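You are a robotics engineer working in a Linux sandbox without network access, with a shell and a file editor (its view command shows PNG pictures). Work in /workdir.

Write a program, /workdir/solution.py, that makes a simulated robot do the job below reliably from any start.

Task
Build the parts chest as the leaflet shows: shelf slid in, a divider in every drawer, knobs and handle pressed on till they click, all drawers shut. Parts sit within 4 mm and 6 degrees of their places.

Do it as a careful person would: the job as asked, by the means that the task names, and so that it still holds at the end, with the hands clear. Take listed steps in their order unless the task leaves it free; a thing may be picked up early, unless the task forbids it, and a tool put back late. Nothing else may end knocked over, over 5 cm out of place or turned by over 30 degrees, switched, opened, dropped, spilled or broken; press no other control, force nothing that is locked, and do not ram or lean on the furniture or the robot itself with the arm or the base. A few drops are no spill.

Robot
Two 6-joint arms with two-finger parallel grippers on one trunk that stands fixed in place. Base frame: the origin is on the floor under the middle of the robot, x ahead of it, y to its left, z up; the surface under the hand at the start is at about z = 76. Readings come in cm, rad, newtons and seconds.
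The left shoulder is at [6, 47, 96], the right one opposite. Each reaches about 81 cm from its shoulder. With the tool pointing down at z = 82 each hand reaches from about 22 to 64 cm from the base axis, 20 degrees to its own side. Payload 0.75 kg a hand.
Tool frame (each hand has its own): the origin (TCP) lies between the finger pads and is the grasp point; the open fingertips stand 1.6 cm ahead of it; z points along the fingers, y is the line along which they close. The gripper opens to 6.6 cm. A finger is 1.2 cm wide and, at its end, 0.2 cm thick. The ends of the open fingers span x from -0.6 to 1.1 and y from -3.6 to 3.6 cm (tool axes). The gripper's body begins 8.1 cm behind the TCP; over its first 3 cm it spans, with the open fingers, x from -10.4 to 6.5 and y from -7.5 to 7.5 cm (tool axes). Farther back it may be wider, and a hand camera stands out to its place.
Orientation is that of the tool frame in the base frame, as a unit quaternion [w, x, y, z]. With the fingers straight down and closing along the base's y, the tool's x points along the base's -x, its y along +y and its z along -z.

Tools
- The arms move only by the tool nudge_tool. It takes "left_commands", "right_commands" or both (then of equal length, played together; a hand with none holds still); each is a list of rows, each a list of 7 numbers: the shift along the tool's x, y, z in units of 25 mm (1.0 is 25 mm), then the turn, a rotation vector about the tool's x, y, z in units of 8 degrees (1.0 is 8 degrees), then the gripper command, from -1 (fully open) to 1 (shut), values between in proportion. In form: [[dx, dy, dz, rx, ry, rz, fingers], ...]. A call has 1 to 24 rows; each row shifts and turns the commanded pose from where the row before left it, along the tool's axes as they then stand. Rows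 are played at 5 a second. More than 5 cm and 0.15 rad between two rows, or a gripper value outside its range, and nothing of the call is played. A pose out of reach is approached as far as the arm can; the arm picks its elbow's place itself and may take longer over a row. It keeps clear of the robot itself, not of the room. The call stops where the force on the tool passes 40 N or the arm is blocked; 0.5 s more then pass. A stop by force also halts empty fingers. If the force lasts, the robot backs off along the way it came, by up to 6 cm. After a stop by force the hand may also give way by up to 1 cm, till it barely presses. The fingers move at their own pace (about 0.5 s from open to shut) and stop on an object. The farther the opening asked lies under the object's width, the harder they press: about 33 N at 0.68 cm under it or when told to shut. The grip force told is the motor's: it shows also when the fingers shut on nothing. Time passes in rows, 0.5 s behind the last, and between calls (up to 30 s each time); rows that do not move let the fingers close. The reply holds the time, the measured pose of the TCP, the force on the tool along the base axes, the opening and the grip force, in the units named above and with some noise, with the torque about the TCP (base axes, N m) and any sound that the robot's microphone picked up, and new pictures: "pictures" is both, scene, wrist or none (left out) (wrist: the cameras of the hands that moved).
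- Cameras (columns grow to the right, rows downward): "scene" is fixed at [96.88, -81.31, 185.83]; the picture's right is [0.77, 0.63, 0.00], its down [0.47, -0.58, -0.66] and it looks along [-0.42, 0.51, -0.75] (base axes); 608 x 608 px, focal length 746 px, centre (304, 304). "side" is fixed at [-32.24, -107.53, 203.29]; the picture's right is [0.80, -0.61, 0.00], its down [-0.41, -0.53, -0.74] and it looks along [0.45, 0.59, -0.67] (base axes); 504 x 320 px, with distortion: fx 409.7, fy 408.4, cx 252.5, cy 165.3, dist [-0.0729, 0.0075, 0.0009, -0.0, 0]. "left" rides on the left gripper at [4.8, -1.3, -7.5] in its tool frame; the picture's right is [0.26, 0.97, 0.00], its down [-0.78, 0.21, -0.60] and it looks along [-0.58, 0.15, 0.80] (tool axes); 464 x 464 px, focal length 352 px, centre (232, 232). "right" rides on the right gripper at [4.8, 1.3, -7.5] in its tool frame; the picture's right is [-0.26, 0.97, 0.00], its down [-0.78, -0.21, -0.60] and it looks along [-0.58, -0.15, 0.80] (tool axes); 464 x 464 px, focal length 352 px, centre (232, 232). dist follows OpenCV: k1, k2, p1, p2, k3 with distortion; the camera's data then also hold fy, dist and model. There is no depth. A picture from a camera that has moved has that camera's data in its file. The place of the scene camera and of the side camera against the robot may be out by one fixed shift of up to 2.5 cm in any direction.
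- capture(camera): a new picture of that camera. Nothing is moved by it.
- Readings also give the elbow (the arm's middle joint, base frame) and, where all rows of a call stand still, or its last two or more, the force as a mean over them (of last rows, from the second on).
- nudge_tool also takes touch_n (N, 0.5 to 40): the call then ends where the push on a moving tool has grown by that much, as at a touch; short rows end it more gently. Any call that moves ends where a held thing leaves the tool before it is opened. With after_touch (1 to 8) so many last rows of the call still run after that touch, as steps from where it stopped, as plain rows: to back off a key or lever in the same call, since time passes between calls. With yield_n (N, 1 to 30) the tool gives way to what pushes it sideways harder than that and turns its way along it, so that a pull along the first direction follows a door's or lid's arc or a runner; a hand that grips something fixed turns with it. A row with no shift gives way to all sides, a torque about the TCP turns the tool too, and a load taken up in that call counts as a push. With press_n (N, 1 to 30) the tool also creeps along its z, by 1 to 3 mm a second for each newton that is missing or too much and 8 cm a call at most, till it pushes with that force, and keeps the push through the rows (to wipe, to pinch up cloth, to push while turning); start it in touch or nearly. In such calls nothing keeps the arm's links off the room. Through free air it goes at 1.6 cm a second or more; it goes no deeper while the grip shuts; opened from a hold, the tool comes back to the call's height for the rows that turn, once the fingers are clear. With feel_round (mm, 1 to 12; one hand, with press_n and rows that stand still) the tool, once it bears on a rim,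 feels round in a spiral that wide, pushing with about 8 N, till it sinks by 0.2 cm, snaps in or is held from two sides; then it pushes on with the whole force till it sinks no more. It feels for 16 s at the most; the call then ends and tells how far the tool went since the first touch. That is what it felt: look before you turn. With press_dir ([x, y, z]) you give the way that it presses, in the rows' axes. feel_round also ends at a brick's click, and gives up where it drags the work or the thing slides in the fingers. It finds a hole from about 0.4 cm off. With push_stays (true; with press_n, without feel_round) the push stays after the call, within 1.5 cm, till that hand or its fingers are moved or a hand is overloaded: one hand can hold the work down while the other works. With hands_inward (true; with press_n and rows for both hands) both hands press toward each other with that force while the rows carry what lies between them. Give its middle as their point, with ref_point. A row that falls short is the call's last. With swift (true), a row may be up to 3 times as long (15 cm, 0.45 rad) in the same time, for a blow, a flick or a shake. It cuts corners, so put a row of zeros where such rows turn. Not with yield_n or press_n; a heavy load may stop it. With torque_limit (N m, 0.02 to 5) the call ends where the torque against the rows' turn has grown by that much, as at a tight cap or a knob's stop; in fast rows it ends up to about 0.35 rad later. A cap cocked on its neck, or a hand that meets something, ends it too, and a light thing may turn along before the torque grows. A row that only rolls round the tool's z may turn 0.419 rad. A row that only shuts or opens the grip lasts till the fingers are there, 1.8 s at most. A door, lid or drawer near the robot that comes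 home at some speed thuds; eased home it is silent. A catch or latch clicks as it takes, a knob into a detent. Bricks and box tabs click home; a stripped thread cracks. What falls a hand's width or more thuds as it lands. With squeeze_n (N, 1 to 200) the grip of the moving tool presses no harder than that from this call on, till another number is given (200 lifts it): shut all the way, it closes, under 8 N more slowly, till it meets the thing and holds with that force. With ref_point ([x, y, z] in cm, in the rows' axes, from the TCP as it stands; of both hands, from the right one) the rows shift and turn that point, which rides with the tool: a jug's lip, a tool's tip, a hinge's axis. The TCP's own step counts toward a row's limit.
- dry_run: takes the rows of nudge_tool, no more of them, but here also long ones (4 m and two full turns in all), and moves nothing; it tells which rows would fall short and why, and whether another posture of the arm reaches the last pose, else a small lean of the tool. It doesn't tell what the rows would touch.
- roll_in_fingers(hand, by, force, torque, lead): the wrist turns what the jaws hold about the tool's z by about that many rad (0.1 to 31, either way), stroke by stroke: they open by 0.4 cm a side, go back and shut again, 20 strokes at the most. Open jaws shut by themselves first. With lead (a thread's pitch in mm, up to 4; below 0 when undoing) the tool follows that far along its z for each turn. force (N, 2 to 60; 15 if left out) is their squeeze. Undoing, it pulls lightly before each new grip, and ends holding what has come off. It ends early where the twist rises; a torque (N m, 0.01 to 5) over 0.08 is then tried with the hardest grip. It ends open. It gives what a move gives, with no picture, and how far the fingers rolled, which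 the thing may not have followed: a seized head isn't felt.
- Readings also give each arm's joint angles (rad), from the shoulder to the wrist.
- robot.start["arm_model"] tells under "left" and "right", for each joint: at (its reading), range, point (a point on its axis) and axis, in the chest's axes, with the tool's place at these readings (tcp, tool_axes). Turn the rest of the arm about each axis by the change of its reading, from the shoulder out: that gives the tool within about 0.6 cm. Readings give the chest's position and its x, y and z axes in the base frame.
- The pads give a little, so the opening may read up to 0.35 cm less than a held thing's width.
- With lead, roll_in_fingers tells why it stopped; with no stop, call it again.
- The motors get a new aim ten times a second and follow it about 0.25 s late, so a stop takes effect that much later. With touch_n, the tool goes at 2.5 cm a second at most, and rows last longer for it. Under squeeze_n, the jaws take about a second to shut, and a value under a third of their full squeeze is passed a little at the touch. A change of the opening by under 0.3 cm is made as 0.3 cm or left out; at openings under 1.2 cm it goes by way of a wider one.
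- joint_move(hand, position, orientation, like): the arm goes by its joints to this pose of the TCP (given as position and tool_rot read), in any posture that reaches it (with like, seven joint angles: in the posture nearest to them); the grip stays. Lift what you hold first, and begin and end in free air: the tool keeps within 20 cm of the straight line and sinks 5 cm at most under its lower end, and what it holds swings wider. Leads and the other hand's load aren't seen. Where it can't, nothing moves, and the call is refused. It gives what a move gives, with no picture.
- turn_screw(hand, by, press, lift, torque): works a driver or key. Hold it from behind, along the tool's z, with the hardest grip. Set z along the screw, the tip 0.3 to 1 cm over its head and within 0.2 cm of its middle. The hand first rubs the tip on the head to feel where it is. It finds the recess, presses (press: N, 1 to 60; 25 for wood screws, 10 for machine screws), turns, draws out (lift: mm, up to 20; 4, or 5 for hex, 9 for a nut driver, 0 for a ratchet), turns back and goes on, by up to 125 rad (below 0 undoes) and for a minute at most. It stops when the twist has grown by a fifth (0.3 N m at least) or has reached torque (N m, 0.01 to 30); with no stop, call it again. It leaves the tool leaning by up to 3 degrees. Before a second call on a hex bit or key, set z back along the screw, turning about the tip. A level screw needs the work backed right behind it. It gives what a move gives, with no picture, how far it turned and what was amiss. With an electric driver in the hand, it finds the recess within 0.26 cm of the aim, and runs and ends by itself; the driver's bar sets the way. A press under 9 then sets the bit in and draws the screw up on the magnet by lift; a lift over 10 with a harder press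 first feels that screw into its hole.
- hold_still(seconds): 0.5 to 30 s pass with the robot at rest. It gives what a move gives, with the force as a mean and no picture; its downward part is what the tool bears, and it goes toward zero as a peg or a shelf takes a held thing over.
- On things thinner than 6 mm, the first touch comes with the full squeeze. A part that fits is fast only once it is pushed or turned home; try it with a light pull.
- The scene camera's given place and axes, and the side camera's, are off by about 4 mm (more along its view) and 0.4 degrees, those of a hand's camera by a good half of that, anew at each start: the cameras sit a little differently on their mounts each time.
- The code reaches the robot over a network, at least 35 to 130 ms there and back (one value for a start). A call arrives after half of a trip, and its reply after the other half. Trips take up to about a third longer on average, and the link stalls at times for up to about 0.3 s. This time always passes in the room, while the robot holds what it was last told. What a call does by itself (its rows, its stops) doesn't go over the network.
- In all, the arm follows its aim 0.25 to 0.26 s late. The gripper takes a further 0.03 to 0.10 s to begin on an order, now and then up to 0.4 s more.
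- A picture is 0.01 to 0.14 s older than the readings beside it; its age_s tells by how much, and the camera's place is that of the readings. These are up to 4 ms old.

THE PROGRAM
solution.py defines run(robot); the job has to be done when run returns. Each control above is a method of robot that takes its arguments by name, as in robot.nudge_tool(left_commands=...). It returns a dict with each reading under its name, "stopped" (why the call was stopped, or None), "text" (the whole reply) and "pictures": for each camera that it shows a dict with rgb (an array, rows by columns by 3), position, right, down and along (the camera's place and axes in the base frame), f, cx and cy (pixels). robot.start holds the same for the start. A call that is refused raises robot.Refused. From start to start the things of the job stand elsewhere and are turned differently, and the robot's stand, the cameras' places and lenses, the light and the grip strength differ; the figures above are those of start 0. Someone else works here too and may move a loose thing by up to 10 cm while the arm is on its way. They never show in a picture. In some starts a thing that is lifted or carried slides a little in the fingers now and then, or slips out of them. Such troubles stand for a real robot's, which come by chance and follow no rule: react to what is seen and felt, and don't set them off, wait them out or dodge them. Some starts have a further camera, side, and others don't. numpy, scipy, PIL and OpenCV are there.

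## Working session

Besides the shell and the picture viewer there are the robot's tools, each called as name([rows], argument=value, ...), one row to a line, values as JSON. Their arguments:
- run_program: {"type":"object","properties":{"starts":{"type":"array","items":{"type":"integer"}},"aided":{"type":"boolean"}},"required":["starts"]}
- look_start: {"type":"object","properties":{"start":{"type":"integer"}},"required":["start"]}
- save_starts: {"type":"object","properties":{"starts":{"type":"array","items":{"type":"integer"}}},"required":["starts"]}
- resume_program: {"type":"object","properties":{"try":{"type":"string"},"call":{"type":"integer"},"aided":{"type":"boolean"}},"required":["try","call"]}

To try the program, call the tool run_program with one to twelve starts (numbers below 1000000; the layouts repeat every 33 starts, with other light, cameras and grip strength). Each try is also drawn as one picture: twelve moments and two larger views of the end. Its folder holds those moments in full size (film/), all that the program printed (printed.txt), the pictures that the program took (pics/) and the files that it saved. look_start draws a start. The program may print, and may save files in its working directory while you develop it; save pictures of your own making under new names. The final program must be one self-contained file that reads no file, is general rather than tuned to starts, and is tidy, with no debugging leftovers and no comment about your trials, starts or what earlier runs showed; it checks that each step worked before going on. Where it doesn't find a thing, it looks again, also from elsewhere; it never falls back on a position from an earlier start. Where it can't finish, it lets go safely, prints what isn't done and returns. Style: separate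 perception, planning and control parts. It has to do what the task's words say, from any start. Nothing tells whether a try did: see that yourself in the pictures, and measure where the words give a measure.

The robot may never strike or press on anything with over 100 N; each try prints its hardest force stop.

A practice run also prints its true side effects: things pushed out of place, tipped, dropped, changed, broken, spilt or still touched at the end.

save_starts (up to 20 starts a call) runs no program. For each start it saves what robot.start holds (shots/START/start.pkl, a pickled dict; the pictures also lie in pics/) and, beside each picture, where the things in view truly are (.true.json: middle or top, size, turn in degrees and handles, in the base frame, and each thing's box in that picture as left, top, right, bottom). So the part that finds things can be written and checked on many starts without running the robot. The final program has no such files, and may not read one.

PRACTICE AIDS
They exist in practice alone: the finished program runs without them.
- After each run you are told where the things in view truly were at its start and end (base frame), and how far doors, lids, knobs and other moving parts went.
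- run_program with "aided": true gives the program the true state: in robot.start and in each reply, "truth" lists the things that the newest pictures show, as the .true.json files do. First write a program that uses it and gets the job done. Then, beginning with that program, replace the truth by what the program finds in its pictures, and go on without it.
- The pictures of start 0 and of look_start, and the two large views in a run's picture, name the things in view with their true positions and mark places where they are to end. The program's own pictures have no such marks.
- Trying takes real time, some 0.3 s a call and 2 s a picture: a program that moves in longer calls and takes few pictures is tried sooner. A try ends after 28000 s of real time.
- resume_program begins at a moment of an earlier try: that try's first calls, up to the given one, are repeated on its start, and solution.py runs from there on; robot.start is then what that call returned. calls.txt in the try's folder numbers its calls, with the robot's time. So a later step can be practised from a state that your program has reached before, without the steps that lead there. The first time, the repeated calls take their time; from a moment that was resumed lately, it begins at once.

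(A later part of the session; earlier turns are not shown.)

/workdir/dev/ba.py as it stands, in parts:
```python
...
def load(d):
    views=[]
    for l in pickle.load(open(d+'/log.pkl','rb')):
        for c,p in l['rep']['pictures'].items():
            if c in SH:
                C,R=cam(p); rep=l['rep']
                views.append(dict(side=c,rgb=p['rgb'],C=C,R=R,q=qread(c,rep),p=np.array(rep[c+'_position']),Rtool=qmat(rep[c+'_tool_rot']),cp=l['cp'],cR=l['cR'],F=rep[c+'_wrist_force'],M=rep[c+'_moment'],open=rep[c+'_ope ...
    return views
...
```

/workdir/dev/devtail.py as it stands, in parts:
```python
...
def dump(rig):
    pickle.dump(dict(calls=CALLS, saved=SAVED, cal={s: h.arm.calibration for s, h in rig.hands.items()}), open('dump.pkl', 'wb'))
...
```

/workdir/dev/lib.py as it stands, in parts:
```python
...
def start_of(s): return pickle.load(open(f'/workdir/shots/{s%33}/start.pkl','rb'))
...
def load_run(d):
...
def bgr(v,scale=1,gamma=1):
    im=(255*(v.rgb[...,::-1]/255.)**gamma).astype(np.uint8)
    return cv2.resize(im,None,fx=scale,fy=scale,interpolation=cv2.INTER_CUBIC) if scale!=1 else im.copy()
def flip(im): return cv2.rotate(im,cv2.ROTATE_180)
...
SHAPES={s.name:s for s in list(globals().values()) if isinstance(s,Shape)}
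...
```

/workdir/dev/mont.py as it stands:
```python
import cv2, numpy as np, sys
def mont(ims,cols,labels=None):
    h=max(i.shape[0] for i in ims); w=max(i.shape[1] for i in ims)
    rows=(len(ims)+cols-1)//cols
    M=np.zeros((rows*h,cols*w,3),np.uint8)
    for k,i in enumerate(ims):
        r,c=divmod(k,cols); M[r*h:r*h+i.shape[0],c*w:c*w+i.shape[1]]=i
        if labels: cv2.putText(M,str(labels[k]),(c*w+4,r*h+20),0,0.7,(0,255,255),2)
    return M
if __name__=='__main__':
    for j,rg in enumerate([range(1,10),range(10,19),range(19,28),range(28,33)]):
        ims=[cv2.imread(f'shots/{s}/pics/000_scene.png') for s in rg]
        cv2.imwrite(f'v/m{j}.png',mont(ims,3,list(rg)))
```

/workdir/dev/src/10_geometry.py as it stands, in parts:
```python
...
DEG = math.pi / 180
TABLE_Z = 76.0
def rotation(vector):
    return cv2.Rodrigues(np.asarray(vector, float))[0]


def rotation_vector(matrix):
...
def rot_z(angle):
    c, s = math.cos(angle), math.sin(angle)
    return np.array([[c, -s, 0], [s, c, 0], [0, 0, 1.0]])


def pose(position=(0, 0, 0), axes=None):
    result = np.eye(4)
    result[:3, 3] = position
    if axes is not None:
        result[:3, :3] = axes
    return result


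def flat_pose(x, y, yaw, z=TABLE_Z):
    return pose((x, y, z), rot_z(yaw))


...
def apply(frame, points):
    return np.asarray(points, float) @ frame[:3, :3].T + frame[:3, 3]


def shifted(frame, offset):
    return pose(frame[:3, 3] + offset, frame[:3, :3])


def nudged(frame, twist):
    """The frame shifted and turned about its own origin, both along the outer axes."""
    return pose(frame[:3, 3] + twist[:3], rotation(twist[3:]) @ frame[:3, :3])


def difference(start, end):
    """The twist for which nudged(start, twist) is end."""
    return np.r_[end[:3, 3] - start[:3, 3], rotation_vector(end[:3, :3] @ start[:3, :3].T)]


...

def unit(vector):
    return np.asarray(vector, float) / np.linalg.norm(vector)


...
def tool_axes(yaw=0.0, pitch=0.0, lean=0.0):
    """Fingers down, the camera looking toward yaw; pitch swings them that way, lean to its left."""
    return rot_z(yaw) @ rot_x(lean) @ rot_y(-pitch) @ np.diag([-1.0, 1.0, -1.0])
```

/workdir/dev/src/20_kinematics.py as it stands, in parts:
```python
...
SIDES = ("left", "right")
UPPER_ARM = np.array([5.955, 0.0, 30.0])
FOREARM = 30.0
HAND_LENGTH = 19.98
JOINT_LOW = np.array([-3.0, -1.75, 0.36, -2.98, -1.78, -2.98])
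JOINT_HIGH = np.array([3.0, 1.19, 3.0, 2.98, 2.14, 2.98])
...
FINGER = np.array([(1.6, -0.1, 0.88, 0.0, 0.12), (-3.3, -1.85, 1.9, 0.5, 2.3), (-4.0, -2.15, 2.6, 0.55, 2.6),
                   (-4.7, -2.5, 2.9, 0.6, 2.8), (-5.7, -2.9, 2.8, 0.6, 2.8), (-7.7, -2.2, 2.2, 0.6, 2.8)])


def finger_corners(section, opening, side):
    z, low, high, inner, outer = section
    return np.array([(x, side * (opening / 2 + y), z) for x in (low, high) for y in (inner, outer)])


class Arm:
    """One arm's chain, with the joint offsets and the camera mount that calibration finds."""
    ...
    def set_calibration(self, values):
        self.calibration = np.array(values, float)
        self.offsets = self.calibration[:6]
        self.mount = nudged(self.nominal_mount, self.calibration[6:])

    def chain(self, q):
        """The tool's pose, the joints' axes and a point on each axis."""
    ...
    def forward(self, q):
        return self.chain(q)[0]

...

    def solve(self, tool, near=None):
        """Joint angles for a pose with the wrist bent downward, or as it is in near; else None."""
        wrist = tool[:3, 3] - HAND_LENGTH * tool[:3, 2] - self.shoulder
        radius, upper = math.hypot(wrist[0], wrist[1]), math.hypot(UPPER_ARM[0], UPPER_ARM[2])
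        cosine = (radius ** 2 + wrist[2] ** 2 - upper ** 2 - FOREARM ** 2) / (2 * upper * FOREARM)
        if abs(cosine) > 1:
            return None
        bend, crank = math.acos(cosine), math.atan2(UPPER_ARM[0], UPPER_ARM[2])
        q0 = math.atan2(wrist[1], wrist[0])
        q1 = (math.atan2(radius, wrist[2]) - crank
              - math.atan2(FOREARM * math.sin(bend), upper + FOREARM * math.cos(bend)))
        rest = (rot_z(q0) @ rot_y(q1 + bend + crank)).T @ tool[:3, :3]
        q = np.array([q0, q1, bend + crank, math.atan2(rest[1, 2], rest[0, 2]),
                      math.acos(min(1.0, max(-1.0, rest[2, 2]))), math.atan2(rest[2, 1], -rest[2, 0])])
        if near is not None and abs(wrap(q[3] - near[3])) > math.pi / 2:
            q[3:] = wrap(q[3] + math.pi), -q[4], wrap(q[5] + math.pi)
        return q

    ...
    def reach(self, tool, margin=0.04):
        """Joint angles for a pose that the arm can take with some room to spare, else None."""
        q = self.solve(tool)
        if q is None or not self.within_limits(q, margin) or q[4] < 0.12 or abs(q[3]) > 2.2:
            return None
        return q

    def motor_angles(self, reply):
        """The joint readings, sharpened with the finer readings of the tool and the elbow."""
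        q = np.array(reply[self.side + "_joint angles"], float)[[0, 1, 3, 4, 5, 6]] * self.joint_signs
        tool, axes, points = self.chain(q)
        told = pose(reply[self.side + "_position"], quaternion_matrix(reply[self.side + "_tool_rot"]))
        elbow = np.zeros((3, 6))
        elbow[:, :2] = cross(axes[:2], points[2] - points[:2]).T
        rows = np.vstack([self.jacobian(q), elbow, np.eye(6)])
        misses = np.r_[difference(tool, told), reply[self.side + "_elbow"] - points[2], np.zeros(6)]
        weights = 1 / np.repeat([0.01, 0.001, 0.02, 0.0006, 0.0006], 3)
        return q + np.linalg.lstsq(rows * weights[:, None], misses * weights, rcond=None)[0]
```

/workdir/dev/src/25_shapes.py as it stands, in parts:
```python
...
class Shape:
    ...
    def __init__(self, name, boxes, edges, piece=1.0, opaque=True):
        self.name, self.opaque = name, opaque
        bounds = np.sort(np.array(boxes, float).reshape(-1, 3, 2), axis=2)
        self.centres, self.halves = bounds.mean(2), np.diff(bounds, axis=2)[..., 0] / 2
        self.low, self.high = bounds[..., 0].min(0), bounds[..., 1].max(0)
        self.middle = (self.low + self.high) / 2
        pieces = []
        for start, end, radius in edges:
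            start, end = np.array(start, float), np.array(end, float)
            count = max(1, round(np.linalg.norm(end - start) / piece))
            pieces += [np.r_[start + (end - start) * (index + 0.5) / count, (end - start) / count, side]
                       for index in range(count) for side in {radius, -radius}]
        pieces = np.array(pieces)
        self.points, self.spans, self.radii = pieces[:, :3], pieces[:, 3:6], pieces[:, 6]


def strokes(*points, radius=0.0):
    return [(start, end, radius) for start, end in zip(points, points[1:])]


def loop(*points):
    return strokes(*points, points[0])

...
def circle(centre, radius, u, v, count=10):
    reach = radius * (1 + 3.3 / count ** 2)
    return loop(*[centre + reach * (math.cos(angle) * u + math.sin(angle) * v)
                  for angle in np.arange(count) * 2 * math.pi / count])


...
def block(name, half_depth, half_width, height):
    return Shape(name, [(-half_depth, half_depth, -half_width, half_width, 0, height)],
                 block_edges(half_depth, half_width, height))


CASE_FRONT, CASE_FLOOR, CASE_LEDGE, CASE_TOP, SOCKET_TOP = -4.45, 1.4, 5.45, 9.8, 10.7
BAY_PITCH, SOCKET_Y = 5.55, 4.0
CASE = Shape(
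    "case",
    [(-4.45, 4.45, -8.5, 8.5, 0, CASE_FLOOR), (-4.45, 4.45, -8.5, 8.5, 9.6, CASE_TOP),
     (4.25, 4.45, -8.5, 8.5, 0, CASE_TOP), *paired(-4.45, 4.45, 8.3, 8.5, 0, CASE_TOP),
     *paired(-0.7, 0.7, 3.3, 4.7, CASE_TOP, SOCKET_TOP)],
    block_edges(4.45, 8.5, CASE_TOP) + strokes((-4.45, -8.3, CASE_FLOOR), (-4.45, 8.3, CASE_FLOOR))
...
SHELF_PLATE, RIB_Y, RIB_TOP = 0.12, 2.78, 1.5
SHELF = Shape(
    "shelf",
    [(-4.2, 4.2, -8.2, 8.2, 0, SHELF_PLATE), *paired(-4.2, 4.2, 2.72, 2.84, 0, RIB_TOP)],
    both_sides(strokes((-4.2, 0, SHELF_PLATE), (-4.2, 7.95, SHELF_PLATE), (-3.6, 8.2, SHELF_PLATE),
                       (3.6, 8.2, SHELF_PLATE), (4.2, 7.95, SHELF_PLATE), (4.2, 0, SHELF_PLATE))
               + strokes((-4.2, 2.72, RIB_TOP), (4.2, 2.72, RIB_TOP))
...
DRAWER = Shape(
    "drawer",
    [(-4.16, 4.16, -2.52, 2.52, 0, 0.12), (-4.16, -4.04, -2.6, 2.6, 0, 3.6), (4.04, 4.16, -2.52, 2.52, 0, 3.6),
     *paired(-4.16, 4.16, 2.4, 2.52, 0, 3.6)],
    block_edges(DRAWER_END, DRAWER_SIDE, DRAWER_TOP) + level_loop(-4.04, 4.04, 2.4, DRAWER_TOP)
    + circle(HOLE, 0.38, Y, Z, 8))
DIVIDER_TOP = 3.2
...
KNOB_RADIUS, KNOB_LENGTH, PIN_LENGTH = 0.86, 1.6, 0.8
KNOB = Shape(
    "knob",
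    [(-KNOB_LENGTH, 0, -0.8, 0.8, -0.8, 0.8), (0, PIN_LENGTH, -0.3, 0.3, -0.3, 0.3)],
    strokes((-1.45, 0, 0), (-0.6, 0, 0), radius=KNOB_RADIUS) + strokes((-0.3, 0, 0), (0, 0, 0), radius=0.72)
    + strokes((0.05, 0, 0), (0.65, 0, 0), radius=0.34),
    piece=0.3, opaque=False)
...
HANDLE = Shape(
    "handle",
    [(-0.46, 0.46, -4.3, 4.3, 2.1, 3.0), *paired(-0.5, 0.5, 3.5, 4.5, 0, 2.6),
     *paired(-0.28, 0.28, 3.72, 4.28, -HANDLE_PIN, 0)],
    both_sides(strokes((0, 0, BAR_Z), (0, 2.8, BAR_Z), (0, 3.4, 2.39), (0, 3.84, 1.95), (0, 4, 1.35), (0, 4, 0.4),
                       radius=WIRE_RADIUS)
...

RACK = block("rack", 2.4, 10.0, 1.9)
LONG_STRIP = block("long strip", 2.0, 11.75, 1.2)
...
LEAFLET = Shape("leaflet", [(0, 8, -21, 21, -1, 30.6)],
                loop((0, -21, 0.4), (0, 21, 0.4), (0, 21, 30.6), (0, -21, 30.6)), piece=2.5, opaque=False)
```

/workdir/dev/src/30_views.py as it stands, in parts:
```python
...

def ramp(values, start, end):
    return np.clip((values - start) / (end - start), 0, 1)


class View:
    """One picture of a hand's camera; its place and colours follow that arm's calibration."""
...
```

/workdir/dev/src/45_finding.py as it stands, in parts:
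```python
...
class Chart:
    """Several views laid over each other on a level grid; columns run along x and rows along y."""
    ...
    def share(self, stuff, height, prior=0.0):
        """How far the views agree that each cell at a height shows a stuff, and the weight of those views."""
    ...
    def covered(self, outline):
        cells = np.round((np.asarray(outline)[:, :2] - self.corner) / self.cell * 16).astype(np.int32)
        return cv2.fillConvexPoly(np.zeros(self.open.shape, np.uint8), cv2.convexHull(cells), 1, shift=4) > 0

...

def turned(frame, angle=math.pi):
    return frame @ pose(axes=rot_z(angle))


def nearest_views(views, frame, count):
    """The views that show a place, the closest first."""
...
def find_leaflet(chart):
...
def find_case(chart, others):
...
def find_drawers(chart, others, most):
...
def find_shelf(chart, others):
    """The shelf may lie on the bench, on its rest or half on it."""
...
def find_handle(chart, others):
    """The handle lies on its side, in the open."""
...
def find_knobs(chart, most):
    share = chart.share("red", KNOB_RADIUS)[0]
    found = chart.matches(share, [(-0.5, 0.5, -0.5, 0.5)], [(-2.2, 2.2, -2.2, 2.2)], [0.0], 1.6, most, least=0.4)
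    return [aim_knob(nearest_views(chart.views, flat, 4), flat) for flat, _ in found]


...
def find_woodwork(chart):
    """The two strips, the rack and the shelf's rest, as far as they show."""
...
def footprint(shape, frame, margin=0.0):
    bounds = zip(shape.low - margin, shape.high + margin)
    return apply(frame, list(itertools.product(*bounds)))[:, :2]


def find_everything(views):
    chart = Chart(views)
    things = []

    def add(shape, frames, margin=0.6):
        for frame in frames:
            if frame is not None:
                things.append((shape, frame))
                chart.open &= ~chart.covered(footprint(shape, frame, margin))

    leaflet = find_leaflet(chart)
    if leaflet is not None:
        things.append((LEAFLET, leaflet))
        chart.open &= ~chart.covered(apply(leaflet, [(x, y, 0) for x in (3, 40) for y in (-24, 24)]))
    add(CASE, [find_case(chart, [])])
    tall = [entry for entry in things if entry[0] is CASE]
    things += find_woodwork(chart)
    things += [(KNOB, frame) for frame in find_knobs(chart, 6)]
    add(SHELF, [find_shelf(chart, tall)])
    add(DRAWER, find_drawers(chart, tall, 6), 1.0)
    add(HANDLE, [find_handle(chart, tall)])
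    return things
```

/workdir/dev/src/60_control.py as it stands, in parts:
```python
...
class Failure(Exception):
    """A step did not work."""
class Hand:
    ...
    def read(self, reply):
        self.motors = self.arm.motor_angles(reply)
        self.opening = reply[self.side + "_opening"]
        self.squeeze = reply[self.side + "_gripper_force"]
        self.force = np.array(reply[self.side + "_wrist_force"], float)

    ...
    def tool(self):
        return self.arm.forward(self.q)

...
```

View /workdir/v/a.png

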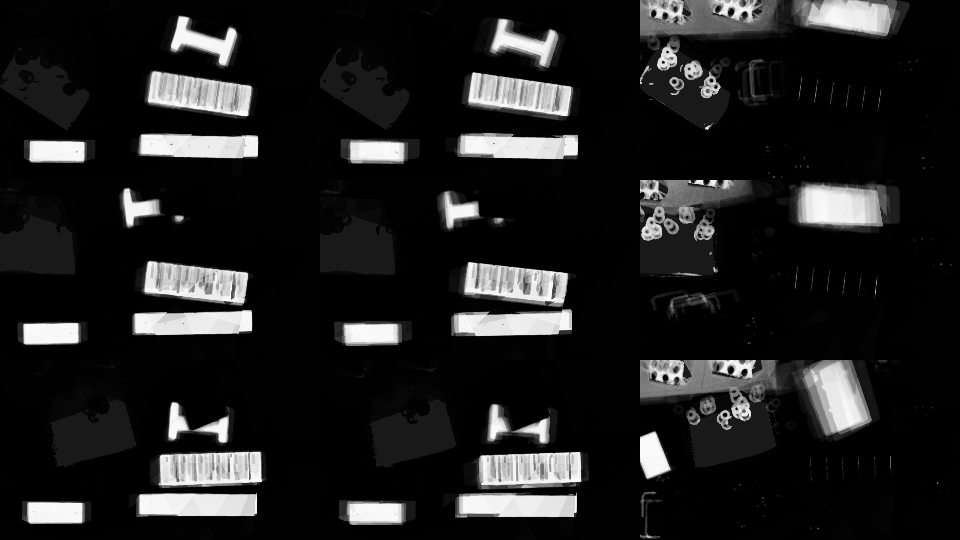

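```bash
cd /workdir/dev; python3 - <<'E'
s=open('src/25_shapes.py').read()
s=s.replace('block("rack", 2.4, 10.0, 1.9)','block("rack", 3.2, 10.1, 1.6)')
open('src/25_shapes.py','w').write(s)
E
cat > t.py <<'E'
from lib import *
d=f'/workdir/runs/008_start7'; D,arms,V=load_run(d); V=V['tour']
for i,(n,kw,r) in enumerate(D['calls'][:4]): print(i,r['stopped'],r['left_position'],r['left_wrist_force'],r['left_joint angles'],len(kw['left_commands']))
print(np.array(D['calls'][2][1]['left_commands']).round(2)[:,:6]); print(D['calls'][2][2]['text'][:600])
ims=[cv2.imread('/workdir/shots/7/pics/000_scene.png')[:464,144:]]+[flip(bgr(V[i])) for i in (4,6)]
cv2.imwrite('../v/a.png',mont(ims,3))
E
python3 t.py; python3 t_find.py 008_start{0..11} >/dev/null; cp ../v/a.png ../v/b.png; python3 t.py >/dev/null; python3 - <<'E'
import pickle,numpy as np
for s in range(12): print([(n[:2],*F[:2,3].round().astype(int).tolist()) for n,F in pickle.load(open(f'/workdir/runs/008_start{s}/things.pkl','rb')) if n in('rack','rest','short strip')],end='')
E
```

```text
0 None [51.95, 31.99, 93.53] [5.5, -3.1, -0.1] [0.372, 0.223, 0.0, 1.778, -0.209, 0.702, -1.545] 20
1 None [32.94, 33.15, 101.89] [1.4, -1.2, -2.2] [0.426, 0.024, 0.0, 1.714, 0.077, 1.71, 0.251] 19
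2 stopped in row 9 (left hand): the force on the tool passed its limit at 46 N (the readings are from after the stop); the commanded pose is now the measured one [54.68, 43.32, 101.77] [-2.0, 1.6, 5.4] [0.082, 0.607, 0.0, 0.819, -0.016, 1.862, -0.295] 20
3 None [54.14, 60.0, 98.51] [10.9, 2.4, 1.3] [-0.222, 0.339, 0.0, 1.381, -0.115, 1.192, -1.646] 12
[[-1.47  0.59 -0.35 -0.02 -0.09  0.17]
 [-1.27  0.6  -0.5   0.03 -0.23  0.19]
 [-1.22  0.78 -0.38 -0.   -0.23  0.18]
 [-1.13  0.94 -0.26 -0.03 -0.23  0.18]
 [-1.01  1.09 -0.14 -0.06 -0.23  0.17]
 [-0.86  1.22 -0.01 -0.09 -0.22  0.16]
 [-0.68  1.33  0.11 -0.11 -0.2   0.16]
 [ 0.    0.    0.    0.    0.    0.  ]
 [ 0.    0.    0.    0.    0.    0.  ]
 [ 0.    0.    0.    0.    0.    0.  ]
 [ 0.    0.    0.    0.    0.    0.  ]
 [ 0.    0.    0.    0.    0.    0.  ]
 [ 0.    0.    0.    0.    0.    0.  ]
 [ 0.    0.    0.    0.    0.    0.  ]
 [ 0.    0.    0.    0.    0.    0.  ]
 [ 0.    0.    0.    0.    0.    0.  ]
 [ 0.    0.    0.    0.    0.    0.  ]
 [ 0.    0.    0.    0.    0.    0.  ]
 [ 0.    0.    0.    0.    0.    0.  ]
 [ 0.    0.    0.    0.    0.    0.  ]]
clock: 11.5
left_position: [54.68, 43.32, 101.77]
left_tool_rot: [-0.073, 0.184, 0.98, 0.0]
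left_wrist_force: [-2.0, 1.6, 5.4]
left_moment: [-0.14, -1.61, -0.32]
left_opening: 6.6
left_gripper_force: 0.0
left_joint angles: [0.082, 0.607, 0.0, 0.819, -0.016, 1.862, -0.295]
left_elbow: [27.92, 45.22, 117.19]
right_position: [47.0, -9.48, 99.55]
right_tool_rot: [0.069, -0.034, 0.993, 0.086]
right_wrist_force: [-7.9, -6.9, -3.4]
right_moment: [0.07, -0.06, -0.1]
right_opening: 6.6
right_gripper_force: 0.1
right_joint angles: [0.726, 0.574, 0.0, 0.96, 0.045, 1.391, 0.654]
right_elbow: [21.91, -32.9
[('ra', 53, -24), ('sh', 42, 4), ('re', 64, -25)][('ra', 53, -47), ('sh', 42, -15)][('ra', 53, -36), ('sh', 42, -5), ('re', 63, -36)][('ra', 52, -19), ('sh', 42, 5)][('ra', 51, -23), ('sh', 41, 6), ('re', 66, -15)][('ra', 52, -33), ('sh', 41, -5), ('re', 62, -35)][('ra', 51, -34), ('sh', 42, -5), ('re', 63, -39)][('ra', 53, -39), ('sh', 41, -10), ('re', 62, -40)][('ra', 50, -26), ('sh', 41, 5), ('re', 58, -24)][('ra', 53, -43), ('sh', 42, -15)][('ra', 52, -25), ('sh', 41, 5), ('re', 63, -26)][('ra', 53, -37), ('sh', 42, -5)]
```

View /workdir/v/a.png

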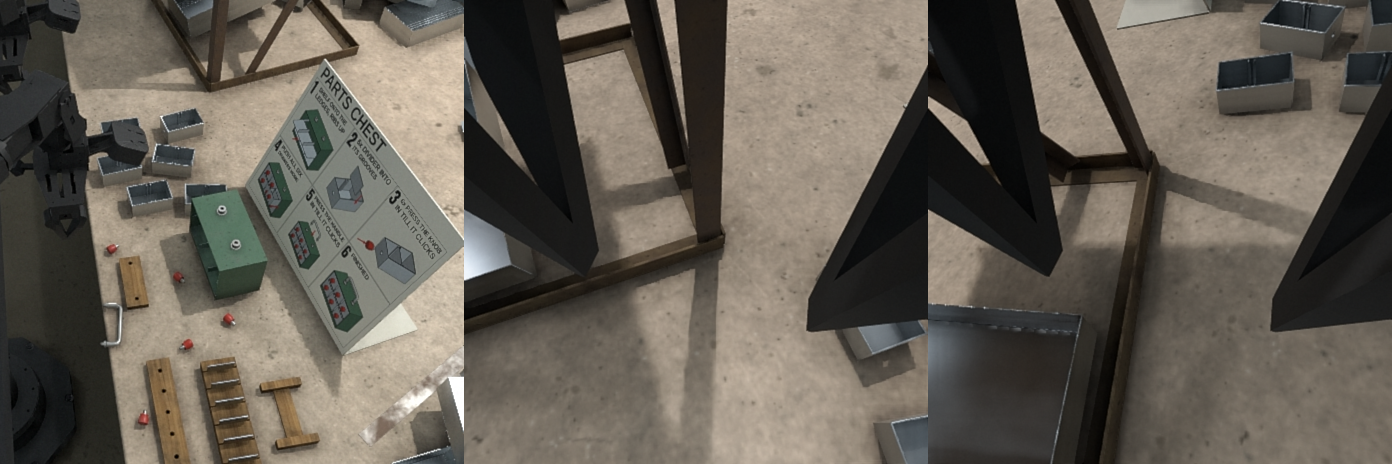

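```bash
cd /workdir/dev
cat > t.py <<'E'
from lib import *
ims=[]
for s in (0,7,9,11):
    d=f'/workdir/runs/008_start{s}'; D,arms,V=load_run(d); V=V['tour']
    c=Chart(V)
    b,w=c.share('bench',0.0,0.5); b2=c.share('bench',1.5,0.5)[0]
    for im in (np.dstack([b,b,np.maximum(b,w<.2)]),np.dstack([c.share('steel',1.5)[0],b2*.6,c.share('wood',1.5)[0]])):
        ims.append(np.ascontiguousarray((im.transpose(1,0,2)[::-1,::-1]*255).astype(np.uint8)))
cv2.imwrite('../v/a.png',mont(ims[::2]+ims[1::2],4))
E
python3 t.py
```

```text
(no output)
```

View /workdir/v/a.png

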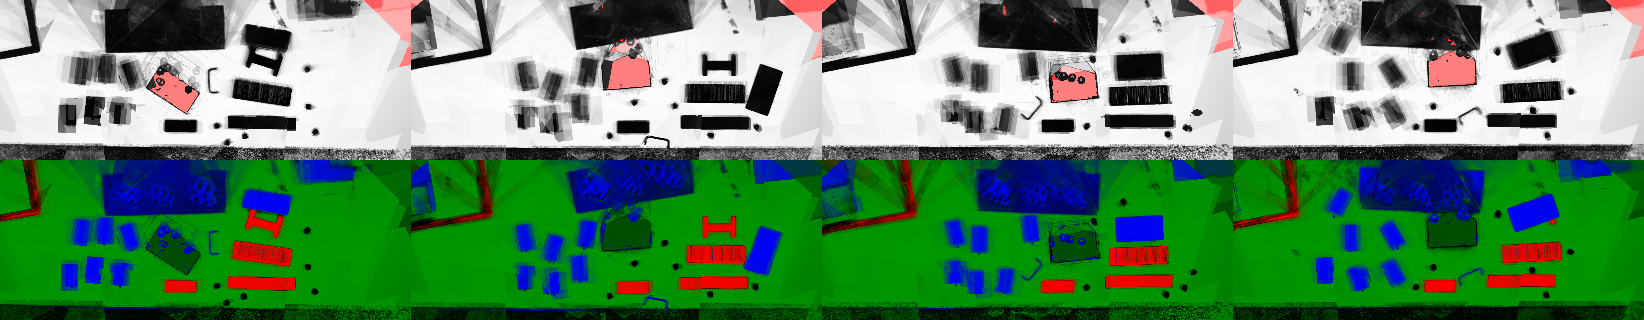

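```bash
cd /workdir/dev; python3 - <<'E'
s=open('src/20_kinematics.py').read()
a=s.index('    def solve(self'); b=s.index('    def motor_angles')
s=s[:a]+'''    def solve(self, tools):
        """Joint angles, with the wrist bent downward, for any array of poses; NaN where out of reach."""
        wrist = tools[..., :3, 3] - HAND_LENGTH * tools[..., :3, 2] - self.shoulder
        radius, height = np.hypot(wrist[..., 0], wrist[..., 1]), wrist[..., 2]
        upper, crank = math.hypot(UPPER_ARM[0], UPPER_ARM[2]), math.atan2(UPPER_ARM[0], UPPER_ARM[2])
        cosine = (radius ** 2 + height ** 2 - upper ** 2 - FOREARM ** 2) / (2 * upper * FOREARM)
        bend = np.arccos(np.where(np.abs(cosine) <= 1, cosine, np.nan))
        swing = np.arctan2(wrist[..., 1], wrist[..., 0])
        slope = np.arctan2(radius, height) - np.arctan2(FOREARM * np.sin(bend), upper + FOREARM * cosine) + bend
        outward = np.cos(swing)[..., None] * tools[..., 0, :3] + np.sin(swing)[..., None] * tools[..., 1, :3]
        across = np.cos(swing)[..., None] * tools[..., 1, :3] - np.sin(swing)[..., None] * tools[..., 0, :3]
        along = np.sin(slope)[..., None] * outward + np.cos(slope)[..., None] * tools[..., 2, :3]
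        below = np.cos(slope) * outward[..., 2] - np.sin(slope) * tools[..., 2, 2]
        return np.stack([swing, slope - bend - crank, bend + crank, np.arctan2(across[..., 2], below),
                         np.arccos(np.clip(along[..., 2], -1, 1)), np.arctan2(along[..., 1], -along[..., 0])], -1)

    def room(self, q):
        """How far the joint that is nearest to a limit is from it."""
        motors = q - self.offsets
        return np.nan_to_num(np.minimum(motors - JOINT_LOW, JOINT_HIGH - motors).min(-1), nan=-1)

    def strain(self, tools):
        """How awkward poses are: 0 when easy, some units near the limits and infinite beyond them."""
        q = self.solve(tools)
        room = self.room(q)
        awkward = (3 * ramp(room, 0.45, 0.08) + 3 * ramp(q[..., 4], 0.6, 0.2) ** 2
                   + 2 * ramp(np.abs(q[..., 3]), 1.0, 2.0))
        return np.where((room > 0.08) & (q[..., 4] > 0.2) & (np.abs(q[..., 3]) < 2.0), awkward, np.inf)

    def within_reach(self, tool, radius=59.2):
        """The pose, drawn level toward the shoulder if it is too far from it."""
        wrist = tool[:3, 3] - HAND_LENGTH * tool[:3, 2] - self.shoulder
        excess = math.hypot(wrist[0], wrist[1]) - math.sqrt(max(radius ** 2 - wrist[2] ** 2, 0))
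        return shifted(tool, -max(excess, 0) * unit(wrist * (1, 1, 0)))

'''+s[b:]
s=s.replace('''def finger_corners(''','''FINGERTIP = np.array([0.4, 0.0, 1.58])
# Centres of the balls that cover the gripper's rail, cameras, motor and wrist
BALL_RADIUS = 1.5
BALLS = np.array([(x, y, -9.1) for x in (-2.4, 0.8) for y in np.linspace(-6.3, 6.3, 6)]
                 + [(x, side * y, z) for side in (1, -1) for x, y, z in (
                     (5.3, 1.5, -8.7), (3.2, 1.5, -9.5), (-5.5, 1.8, -10.9), (-8.0, 1.8, -10.9), (-10.6, 1.8, -10.9),
                     (-10.6, 1.8, -13.0), (-2.7, 1.8, -15.5), (0.7, 1.8, -12.5), (0.7, 1.8, -15.5),
                     (-2.3, 2.3, -20.0), (2.3, 2.3, -20.0))])


@functools.lru_cache
def finger_points(opening):
    """Points along the fingers' outer edges."""
    depths = np.array([1.6, 0.7, -0.4, -1.7, -3.3, -4.7, -6.2])
    low, high, _, outer = (np.interp(-depths, -FINGER[:, 0], column) for column in FINGER.T[1:])
    return np.vstack([np.c_[x, side * (opening / 2 + outer), depths] for x in (low, high) for side in (1, -1)])


def finger_corners(''').replace('''def finger_corners(''','''def finger_corners(''').replace("(-7.7, -2.2, 2.2, 0.6, 2.8)])\n\n\nFINGERTIP","(-7.7, -2.2, 2.2, 0.6, 2.8)])\nFINGERTIP")
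open('src/20_kinematics.py','w').write(s)

s=open('src/30_views.py').read()
r='''def ramp(values, start, end):
    return np.clip((values - start) / (end - start), 0, 1)


'''
s=s.replace(r,''); open('src/30_views.py','w').write(s)
s=open('src/10_geometry.py').read()
s=s.replace('def unit(',r+'def unit(')
s=s.replace('''def shifted(frame, offset):
    return pose(frame[:3, 3] + offset, frame[:3, :3])
''','''def apply_each(frames, points):
    """The points as each of many frames places them."""
    return (frames[:, :3, :3] @ points.T + frames[:, :3, 3:]).transpose(0, 2, 1)


def shifted(frames, offset):
    result = np.array(frames)
    result[..., :3, 3] += offset
    return result


def turned(frame, angle=math.pi):
    return frame @ pose(axes=rot_z(angle))


def distance(first, second):
    return float(np.linalg.norm(first[:3, 3] - second[:3, 3]))
''')
open('src/10_geometry.py','w').write(s)
s=open('src/45_finding.py').read()
s=s.replace('''def turned(frame, angle=math.pi):
    return frame @ pose(axes=rot_z(angle))


''','')
a=s.index('def find_everything')
s=s[:a]+'''def find_bench_edge(chart):
    """The x at which the bench begins."""
    profile = np.median(chart.share("bench", 0, prior=0.5)[0], axis=0)
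    xs = chart.places[0, :, 0]
    return float(np.max(xs[(profile < 0.6) & (xs < 44)], initial=xs[0])) + chart.cell


def find_clutter(chart, things, edge):
    """Places of whatever else stands on the bench; its height is not known."""
    share, weight = chart.share("bench", 1.0, prior=0.5)
    foreign = (share < 0.3) & (weight > 0.2) & (chart.places[..., 0] > edge + 8) & chart.open
    for shape, frame in things:
        foreign &= ~chart.covered(footprint(shape, frame, 3.5))
    _, labels, sizes, _ = cv2.connectedComponentsWithStats(foreign.astype(np.uint8))
    return chart.places[foreign & (sizes[labels, cv2.CC_STAT_AREA] * chart.cell ** 2 > 25)]


def find_things(views):
    """Shapes and poses of all that stands loose on the bench, the bench's edge and the clutter."""
    chart, open_chart = Chart(views), Chart(views)
    things = []

    def add(shape, frames, margin=0.6):
        for frame in frames:
            if frame is not None:
                things.append((shape, frame))
                open_chart.open &= ~chart.covered(footprint(shape, frame, margin))

    edge = find_bench_edge(chart)
    leaflet = find_leaflet(chart)
    if leaflet is not None:
        things.append((LEAFLET, leaflet))
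        chart.open &= ~chart.covered(apply(leaflet, [(x, y, 0) for x in (2, 40) for y in (-24, 24)]))
        open_chart.open &= chart.open
    add(CASE, [find_case(open_chart, [])])
    tall = [entry for entry in things if entry[0] is CASE]
    things += find_woodwork(open_chart)
    things += [(KNOB, frame) for frame in find_knobs(open_chart, 6)]
    add(SHELF, [find_shelf(open_chart, tall)])
    add(DRAWER, find_drawers(open_chart, tall, 6), 1.0)
    add(HANDLE, [find_handle(open_chart, tall)])
    return things, edge, find_clutter(chart, things, edge)
'''
open('src/45_finding.py','w').write(s)
s=open('src/25_shapes.py').read()
s=s.replace('''        self.points, self.spans, self.radii = pieces[:, :3], pieces[:, 3:6], pieces[:, 6]
''','''        self.points, self.spans, self.radii = pieces[:, :3], pieces[:, 3:6], pieces[:, 6]

    @functools.cached_property
    def underside(self):
        """Points on the bottom and round the top of the box that holds the shape."""
        xs, ys = (np.linspace(low, high, int((high - low) / 1.6) + 2) for low, high in zip(self.low, self.high[:2]))
        return np.array([(x, y, self.low[2]) for x in xs for y in ys]
                        + [(x, y, self.high[2]) for x in xs[[0, -1]] for y in ys[[0, -1]]])
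''')
open('src/25_shapes.py','w').write(s)
E
cat > src/50_world.py <<'E'
# ---------------------------------------------------------------------------
# Planning: what stands where, and what is in the way
# ---------------------------------------------------------------------------


class Thing:
    """A loose thing, with the shapes and seats of the parts that have been fitted to it."""

    def __init__(self, shape, frame):
        self.shape, self.frame, self.fitted = shape, frame, []

    def placed(self, frame=None):
        frame = self.frame if frame is None else frame
        return [(self.shape, frame)] + [(shape, frame @ seat) for shape, seat in self.fitted]

    def has(self, shape):
        return any(shape is fitted for fitted, _ in self.fitted)

    @property
    def underside(self):
        return np.vstack([apply(seat, shape.underside) for shape, seat in self.placed(np.eye(4))
                          if shape is self.shape or shape is KNOB])


class World:
    def __init__(self, things, edge, clutter):
        self.things, self.edge, self.clutter = things, edge, clutter

    def all(self, shape):
        return [thing for thing in self.things if thing.shape is shape]

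    def placed(self, *without):
        return [entry for thing in self.things if thing not in without for entry in thing.placed()]

    def relief(self, *without):
        return Relief(self.placed(*without), self.clutter)


class Relief:
    """The height of all that stands on the bench, on a grid."""

    CELL, CORNER, SIZE = 0.2, np.array([26.0, -80.0]), (310, 780)

    def __init__(self, placed, clutter):
        self.heights = np.zeros(self.SIZE[::-1], np.float32)
        cells = self.cells(clutter)
        self.heights[cells[1], cells[0]] = 60
        self.heights = cv2.dilate(self.heights, np.ones((15, 15), np.uint8))
        slabs = []
        for shape, frame in placed:
            boxes = zip(shape.centres, shape.halves)
            if shape is LEAFLET:
                boxes = [((4, 0, z), (4, 21, 1)) for z in range(1, 31, 2)]
            elif shape is DRAWER:
                boxes = [(shape.middle, shape.high - shape.middle)]
            for centre, half in boxes:
                corners = apply(frame, centre + half * np.array(list(itertools.product((-1, 1), repeat=3))))
                slabs.append((corners[:, 2].max() - TABLE_Z, corners[:, :2]))
        standing = np.zeros_like(self.heights)
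        for height, outline in sorted(slabs, key=lambda slab: slab[0]):
            cells = np.round((outline - self.CORNER) / self.CELL * 16).astype(np.int32)
            cv2.fillConvexPoly(standing, cv2.convexHull(cells), float(height), shift=4)
        self.heights = np.maximum(self.heights, standing)
        self.widened = {}

    def cells(self, points):
        return [np.clip((points[..., axis] - self.CORNER[axis]) / self.CELL + 0.5, 0, self.SIZE[axis] - 1)
                .astype(np.int32) for axis in (0, 1)]

    def under(self, points, reach):
        """The greatest height within a level distance of each point."""
        radius = round(reach / self.CELL)
        if radius not in self.widened:
            disc = cv2.getStructuringElement(cv2.MORPH_ELLIPSE, (2 * radius + 1,) * 2)
            self.widened[radius] = cv2.dilate(self.heights, disc)
        columns, rows = self.cells(points)
        return self.widened[radius][rows, columns]

    def clears(self, frames, points, margin, radius=0.0, floor=0.0):
        """For each frame, whether balls round these of its points keep a margin from the things.

        From the bare bench they need only keep the distance floor.
        """
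        points = apply_each(frames, points)
        heights = self.under(points, margin + radius)
        return np.all(points[..., 2] - radius - TABLE_Z >= np.where(heights > 0, heights + margin, floor), axis=1)

    def clears_hand(self, tools, opening, margin, floor=0.0):
        return (self.clears(tools, finger_points(round(opening, 1)), margin, floor=floor)
                & self.clears(tools, BALLS, 0.3 + margin, BALL_RADIUS, 0.5))

    def crowding(self, tools, opening):
        """A cost for the hand's nearness to things, infinite where it would touch them."""
        costs = np.where(self.clears_hand(tools, opening, 0.0), 4.0, np.inf)
        for margin, cost in ((0.4, 1.2), (1.0, 0.0)):
            fits = np.flatnonzero(costs < np.inf)
            costs[fits[self.clears_hand(tools[fits], opening, margin)]] = cost
        return costs
E
cat > src/52_grips.py <<'E'
# ---------------------------------------------------------------------------
# Planning: the ways to hold each part
# ---------------------------------------------------------------------------


class Grip:
    """The tool's pose in a part's frame, given by the fingertips' place and angles in degrees."""

    def __init__(self, tips, yaw, pitch, width, opening, cost=0.0, lean=0.0):
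        self.pose = pose(tips, tool_axes(yaw * DEG, pitch * DEG, lean * DEG)) @ pose(-FINGERTIP)
        self.tips, self.yaw, self.pitch, self.lean = np.array(tips, float), yaw, pitch, lean
        self.width, self.opening, self.cost = width, opening, cost


def lowest_tips(pitch, gap):
    """The height of the fingertips' middle when their lower corner is a gap above a surface."""
    return gap + 0.5 * abs(math.sin(pitch * DEG))


CASE_GRIPS = [Grip((0, y, CASE_TOP + lowest_tips(pitch, 0.1)), yaw, pitch, 1.4, 3.2,
                   pitch / 25 + abs(math.cos(yaw * DEG)))
              for y in (-SOCKET_Y, SOCKET_Y) for yaw in range(0, 360, 30) for pitch in (0, 20, 35)]

SHELF_GRIPS = [Grip((x * math.cos(yaw * DEG), y, SHELF_PLATE + lowest_tips(pitch, 0.15)), yaw, pitch, 0.12, 2.0,
                    abs(lean) / 2.5 + abs(x) / 5 + 2 * (pitch > 45), lean)
               for y in (-RIB_Y, RIB_Y) for yaw in (0, 180) for lean in (0, -8, 8, -16, 16)
               for x, pitch in ((0, 0), (0, 20), (0, 40), (-2.6, 25), (-2.6, 40), (-2.6, 50))]

DIVIDER_GRIPS = [Grip((0, 0, DIVIDER_TOP - 1.1), yaw, pitch, 0.16, 1.8, pitch / 20)
                 for yaw in (90, -90) for pitch in (0, 15, 30)]

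DRAWER_GRIPS = [Grip((x * math.cos(yaw * DEG), 0, z), yaw, pitch, 5.05, 6.2, abs(x) / 5 + (z > 2) * 2 + (pitch < 0))
                for yaw in (0, 180) for z in (1.4, 2.4)
                for x, pitch in ((0, -20), (0, 0), (0.5, 20), (1, 40), (-2.2, 25), (-2.2, 42))]

KNOB_GRIPS = [Grip((-0.85 + 0.4 * math.sin(pitch * DEG) * math.cos(yaw * DEG), 0,
                    lowest_tips(pitch, 0.2) - KNOB_RADIUS), yaw, pitch, 1.7, opening, (pitch < 0) + (opening < 3))
              for yaw in (0, 180) for pitch in (-20, 0, 20, 40) for opening in (3.2, 2.4)]
E
cat > src/55_routes.py <<'E'
# ---------------------------------------------------------------------------
# Planning: routes by which parts get from grip to grip, and the hands' paths
# ---------------------------------------------------------------------------

HOVER = 3.5
MOVE_PRICE = 8.0


def hovering(tools):
    """The poses from which the hand goes down to these."""
    return shifted(tools, HOVER * (0.5 * Z - 0.5 * tools[..., :3, 2]))


def pose_costs(arm, relief, tools, opening):
    """What it costs a hand to come down to each pose."""
    costs = np.maximum(arm.strain(tools), arm.strain(hovering(tools)))
    reached = np.flatnonzero(costs < np.inf)
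    costs[reached] += relief.crowding(tools[reached], opening)
    return costs


def grip_costs(arm, relief, frames, grips):
    """A table of costs, with a row for each frame of the part and a column for each grip."""
    return np.stack([pose_costs(arm, relief, frames @ grip.pose, grip.opening) + grip.cost for grip in grips], 1)


def free_spots(world, relief, thing, resting, step=2.0, turn=30):
    """Frames at which the thing can be put down on the bare bench, and a cost for those that are tight."""
    places = np.stack(np.meshgrid(np.arange(world.edge + 3, 68, step), np.arange(-62, 52, step)), -1).reshape(-1, 2)
    places = np.c_[places, np.zeros(len(places))]
    places = places[relief.under(places, 1.0) == 0]
    frames = np.vstack([shifted(np.tile(flat_pose(0, 0, yaw * DEG) @ resting, (len(places), 1, 1)), places)
                        for yaw in range(0, 360, turn)])
    points = apply_each(frames, thing.underside)
    free = (points[..., 0].min(1) > world.edge + 1.0) & (relief.under(points, 0.8).max(1) == 0)
    return frames[free], 1.5 * (relief.under(points[free], 2.0).max(1) > 0)


def plan_move(arms, relief, thing, grips, spots, tightness, worth):
    """The first move (arm, grip, spot) of the cheapest route to a good place, or None to leave the thing be.

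    worth gives the cost of going on from each of an array of frames.
    """
    frames = np.vstack([thing.frame[None], spots])
    to_go = worth(frames) + np.r_[0, tightness]
    if to_go[0] < MOVE_PRICE:
        return None
    holds = [(arm, grip) for arm in arms for grip in grips]
    costs = np.hstack([grip_costs(arm, relief, frames, grips) for arm in arms])
    way = np.linalg.norm(frames[:, :3, 3] - thing.frame[:3, 3], axis=1) / 12
    final, to_go = to_go[0], to_go + way
    for _ in range(3):
        onward = np.min(costs[1:] + to_go[1:, None], axis=0, initial=np.inf)
        to_go = np.minimum(to_go, np.min(costs + onward, axis=1) + MOVE_PRICE + way + np.r_[0, tightness])
    totals = costs[0] + costs[1:] + to_go[1:, None] + MOVE_PRICE
    if min(final, np.min(totals, initial=np.inf)) == np.inf:
        raise Failure(f"no way to bring the {thing.shape.name} where it is needed")
    if final <= np.min(totals, initial=np.inf):
        return None
    spot, hold = np.unravel_index(totals.argmin(), totals.shape)
    return (*holds[hold], spots[spot])


def straight(start, end, step=3.5):
    whole = difference(start, end)
    count = int(max(np.linalg.norm(whole[:3]) / step, np.linalg.norm(whole[3:]) / 0.13)) + 1
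    return np.array([nudged(start, whole * (index + 1) / count) for index in range(count)])


def sweeps(arm, start, end):
    """Ways between two poses that turn about the vertical, the short and the long way round."""
    turn = end[:3, :3] @ start[:3, :3].T
    short = math.atan2(turn[1, 0] - turn[0, 1], turn[0, 0] + turn[1, 1])
    tilt = rotation_vector(rot_z(-short) @ turn)
    for angle in (short, short - math.copysign(2 * math.pi, short)):
        count = int(max(distance(start, end) / 3.5, (abs(angle) + np.linalg.norm(tilt)) / 0.13)) + 1
        tools = [pose(start[:3, 3] + share * (end[:3, 3] - start[:3, 3]),
                      rot_z(share * angle) @ rotation(share * tilt) @ start[:3, :3])
                 for share in np.arange(1, count + 1) / count]
        yield np.array([arm.within_reach(tool, 59.8) for tool in tools[:-1]] + [end])


def swing(arm, start, end):
    """The way between two poses on which all joints turn evenly."""
    first, last = arm.solve(start), arm.solve(end)
    if np.isnan([first, last]).any():
        return end[None]
    count = int(np.sum(np.abs(last - first) * (14, 14, 10, 5, 7, 5))) + 1
    return np.array([arm.forward(first + (last - first) * (index + 1) / count) for index in range(count)])


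def plan_path(arm, relief, start, goal, opening, load=None):
    """Tool poses from start to goal over the things between: legs at whose ends the hand should pause.

    load is the underside of what the hand holds, in the tool's frame; that is carried level and low.
    """
    def clear(tools, margin):
        free = relief.clears_hand(tools, opening, margin, margin)
        return free if load is None else free & relief.clears(tools, load, margin, floor=min(margin, 0.8))

    def smooth(tools):
        q = arm.solve(np.vstack([start[None], tools]))
        return np.all(arm.room(q[1:]) > 0.02) and np.all(np.abs(np.diff(q, axis=0)) < 0.5) and np.all(q[1:, 4] > 0.1)

    levels = sorted({start[2, 3], goal[2, 3], *(min(start[2, 3], goal[2, 3]) + np.array([1.5, 3, 5, 8, 12, 17, 24]))})
    for margin in (1.4, 0.6):
        for level in levels:
            up, over = (arm.within_reach(shifted(end, Z * (level - end[2, 3]))) if level > end[2, 3] else end
                        for end in (start, goal))
            rise = [straight(start, up)] if up is not start else []
            fall = [straight(over, goal)] if over is not goal else []
            for middle in itertools.chain(sweeps(arm, up, over), [swing(arm, up, over)] if load is None else []):
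                legs = [*rise, middle, *fall]
                between = np.vstack([up[None], middle])
                if not smooth(np.vstack(legs)) or not clear(between, margin).all():
                    continue
                if all(clear(leg[:-1], 0.0).all() for leg in rise + fall):
                    return legs
    raise Failure(f"no clear path for the {arm.side} hand")
E
cat > t_plan.py <<'E'
from lib import *
def world_of(d,redo=False):
    f=d+'/world.pkl'
    if redo or not os.path.exists(f):
        D,arms,V=load_run(d); T,e,c=find_things(V['tour'])
        pickle.dump(([(s.name,F) for s,F in T],e,c,{k:a.calibration for k,a in arms.items()}),open(f,'wb'))
    T,e,c,cal=pickle.load(open(f,'rb'))
    arms={k:Arm(k,start_of(int(d.split('start')[-1]))) for k in SIDES}
    for k in arms: arms[k].set_calibration(cal[k])
    return World([Thing(SHAPES[n],F) for n,F in T],e,c),arms
def rimg(w,extra=(),k=.62):
    R=Relief(w.placed()+list(extra),w.clutter)
    im=cv2.applyColorMap(np.clip(np.sqrt(R.heights)*60,0,255).astype(np.uint8),cv2.COLORMAP_JET); im[:,:int((w.edge-26)/.2)]=0
    for sh,F in w.placed()+list(extra):
        if sh in (DRAWER,CASE): cv2.circle(im,tuple(int(c) for c in R.cells(apply(F,(-4.3,0,0)))),3,(255,255,255),-1)
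    return cv2.resize(np.ascontiguousarray(im.transpose(1,0,2)[::-1,::-1][20:-30,80:-50]),None,fx=k,fy=k,interpolation=cv2.INTER_AREA)
if __name__=='__main__':
    ims=[]
    for s in range(12):
        w,arms=world_of(f'/workdir/runs/008_start{s}',True); ims.append(rimg(w))
        out=[round(w.edge,1)]
        for sh,G in ((CASE,CASE_GRIPS),(SHELF,SHELF_GRIPS),(DRAWER,DRAWER_GRIPS),(KNOB,KNOB_GRIPS)):
            out.append(sh.name[:2])
            for t in w.all(sh):
                R=w.relief(t); c=[grip_costs(a,R,t.frame[None],G).min() for a in arms.values()]
                out.append('LR'[np.argmin(c)]+f'{min(c):.0f}')
        print(s,*out)
    cv2.imwrite('../v/a.png',mont(ims,4,range(12)))
E
python3 t_plan.py
```

```text
0 34.6 ca L2 sh R4 dr L1 L0 L3 L1 L1 L0 kn R0 R0 R0 R0 R0 R1
1 34.9 ca R1 sh R0 dr L3 R2 L0 L6 L0 L1 kn R3 R1 R0 R0 R0 R4
2 34.9 ca R3 sh R9 dr L0 L0 L0 L1 Linf L0 kn R1 Linf R0 Linf R3 R0
3 35.2 ca L3 sh R1 dr L1 L1 L2 L0 L1 L0 kn R0 L3 R3 R0 R3 Linf
4 34.6 ca L2 sh R2 dr L2 L0 L1 L0 L0 L0 kn Linf R2 Linf R0 R0 R0
5 34.6 ca R2 sh R2 dr L0 L6 L1 L0 L0 L1 kn Linf R2 Linf R2 R1 Linf
6 34.9 ca R2 sh R0 dr L0 L6 L0 L0 Linf L0 kn Linf R0 R3 R2 R0 R0
7 34.2 ca R2 sh R0 dr L0 L0 L0 L4 L0 L0 kn R4 Linf R1 R3 R0 R2
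8 34.6 ca R3 sh R9 dr L3 L0 L1 L1 L0 L4 kn R0 R0 R0 Linf R1 R1
9 34.6 ca R0 sh R0 dr L2 Linf L2 L1 L0 L0 kn R1 R0 R0 R6 Linf R0
10 34.2 ca L2 sh R1 dr L1 L0 L0 L0 L1 L1 kn R0 R0 Linf L1 R1 R0
11 35.2 ca R2 sh R1 dr L2 L5 L0 L0 L0 L1 kn R5 R1 L1 R0 R0 Linf
```

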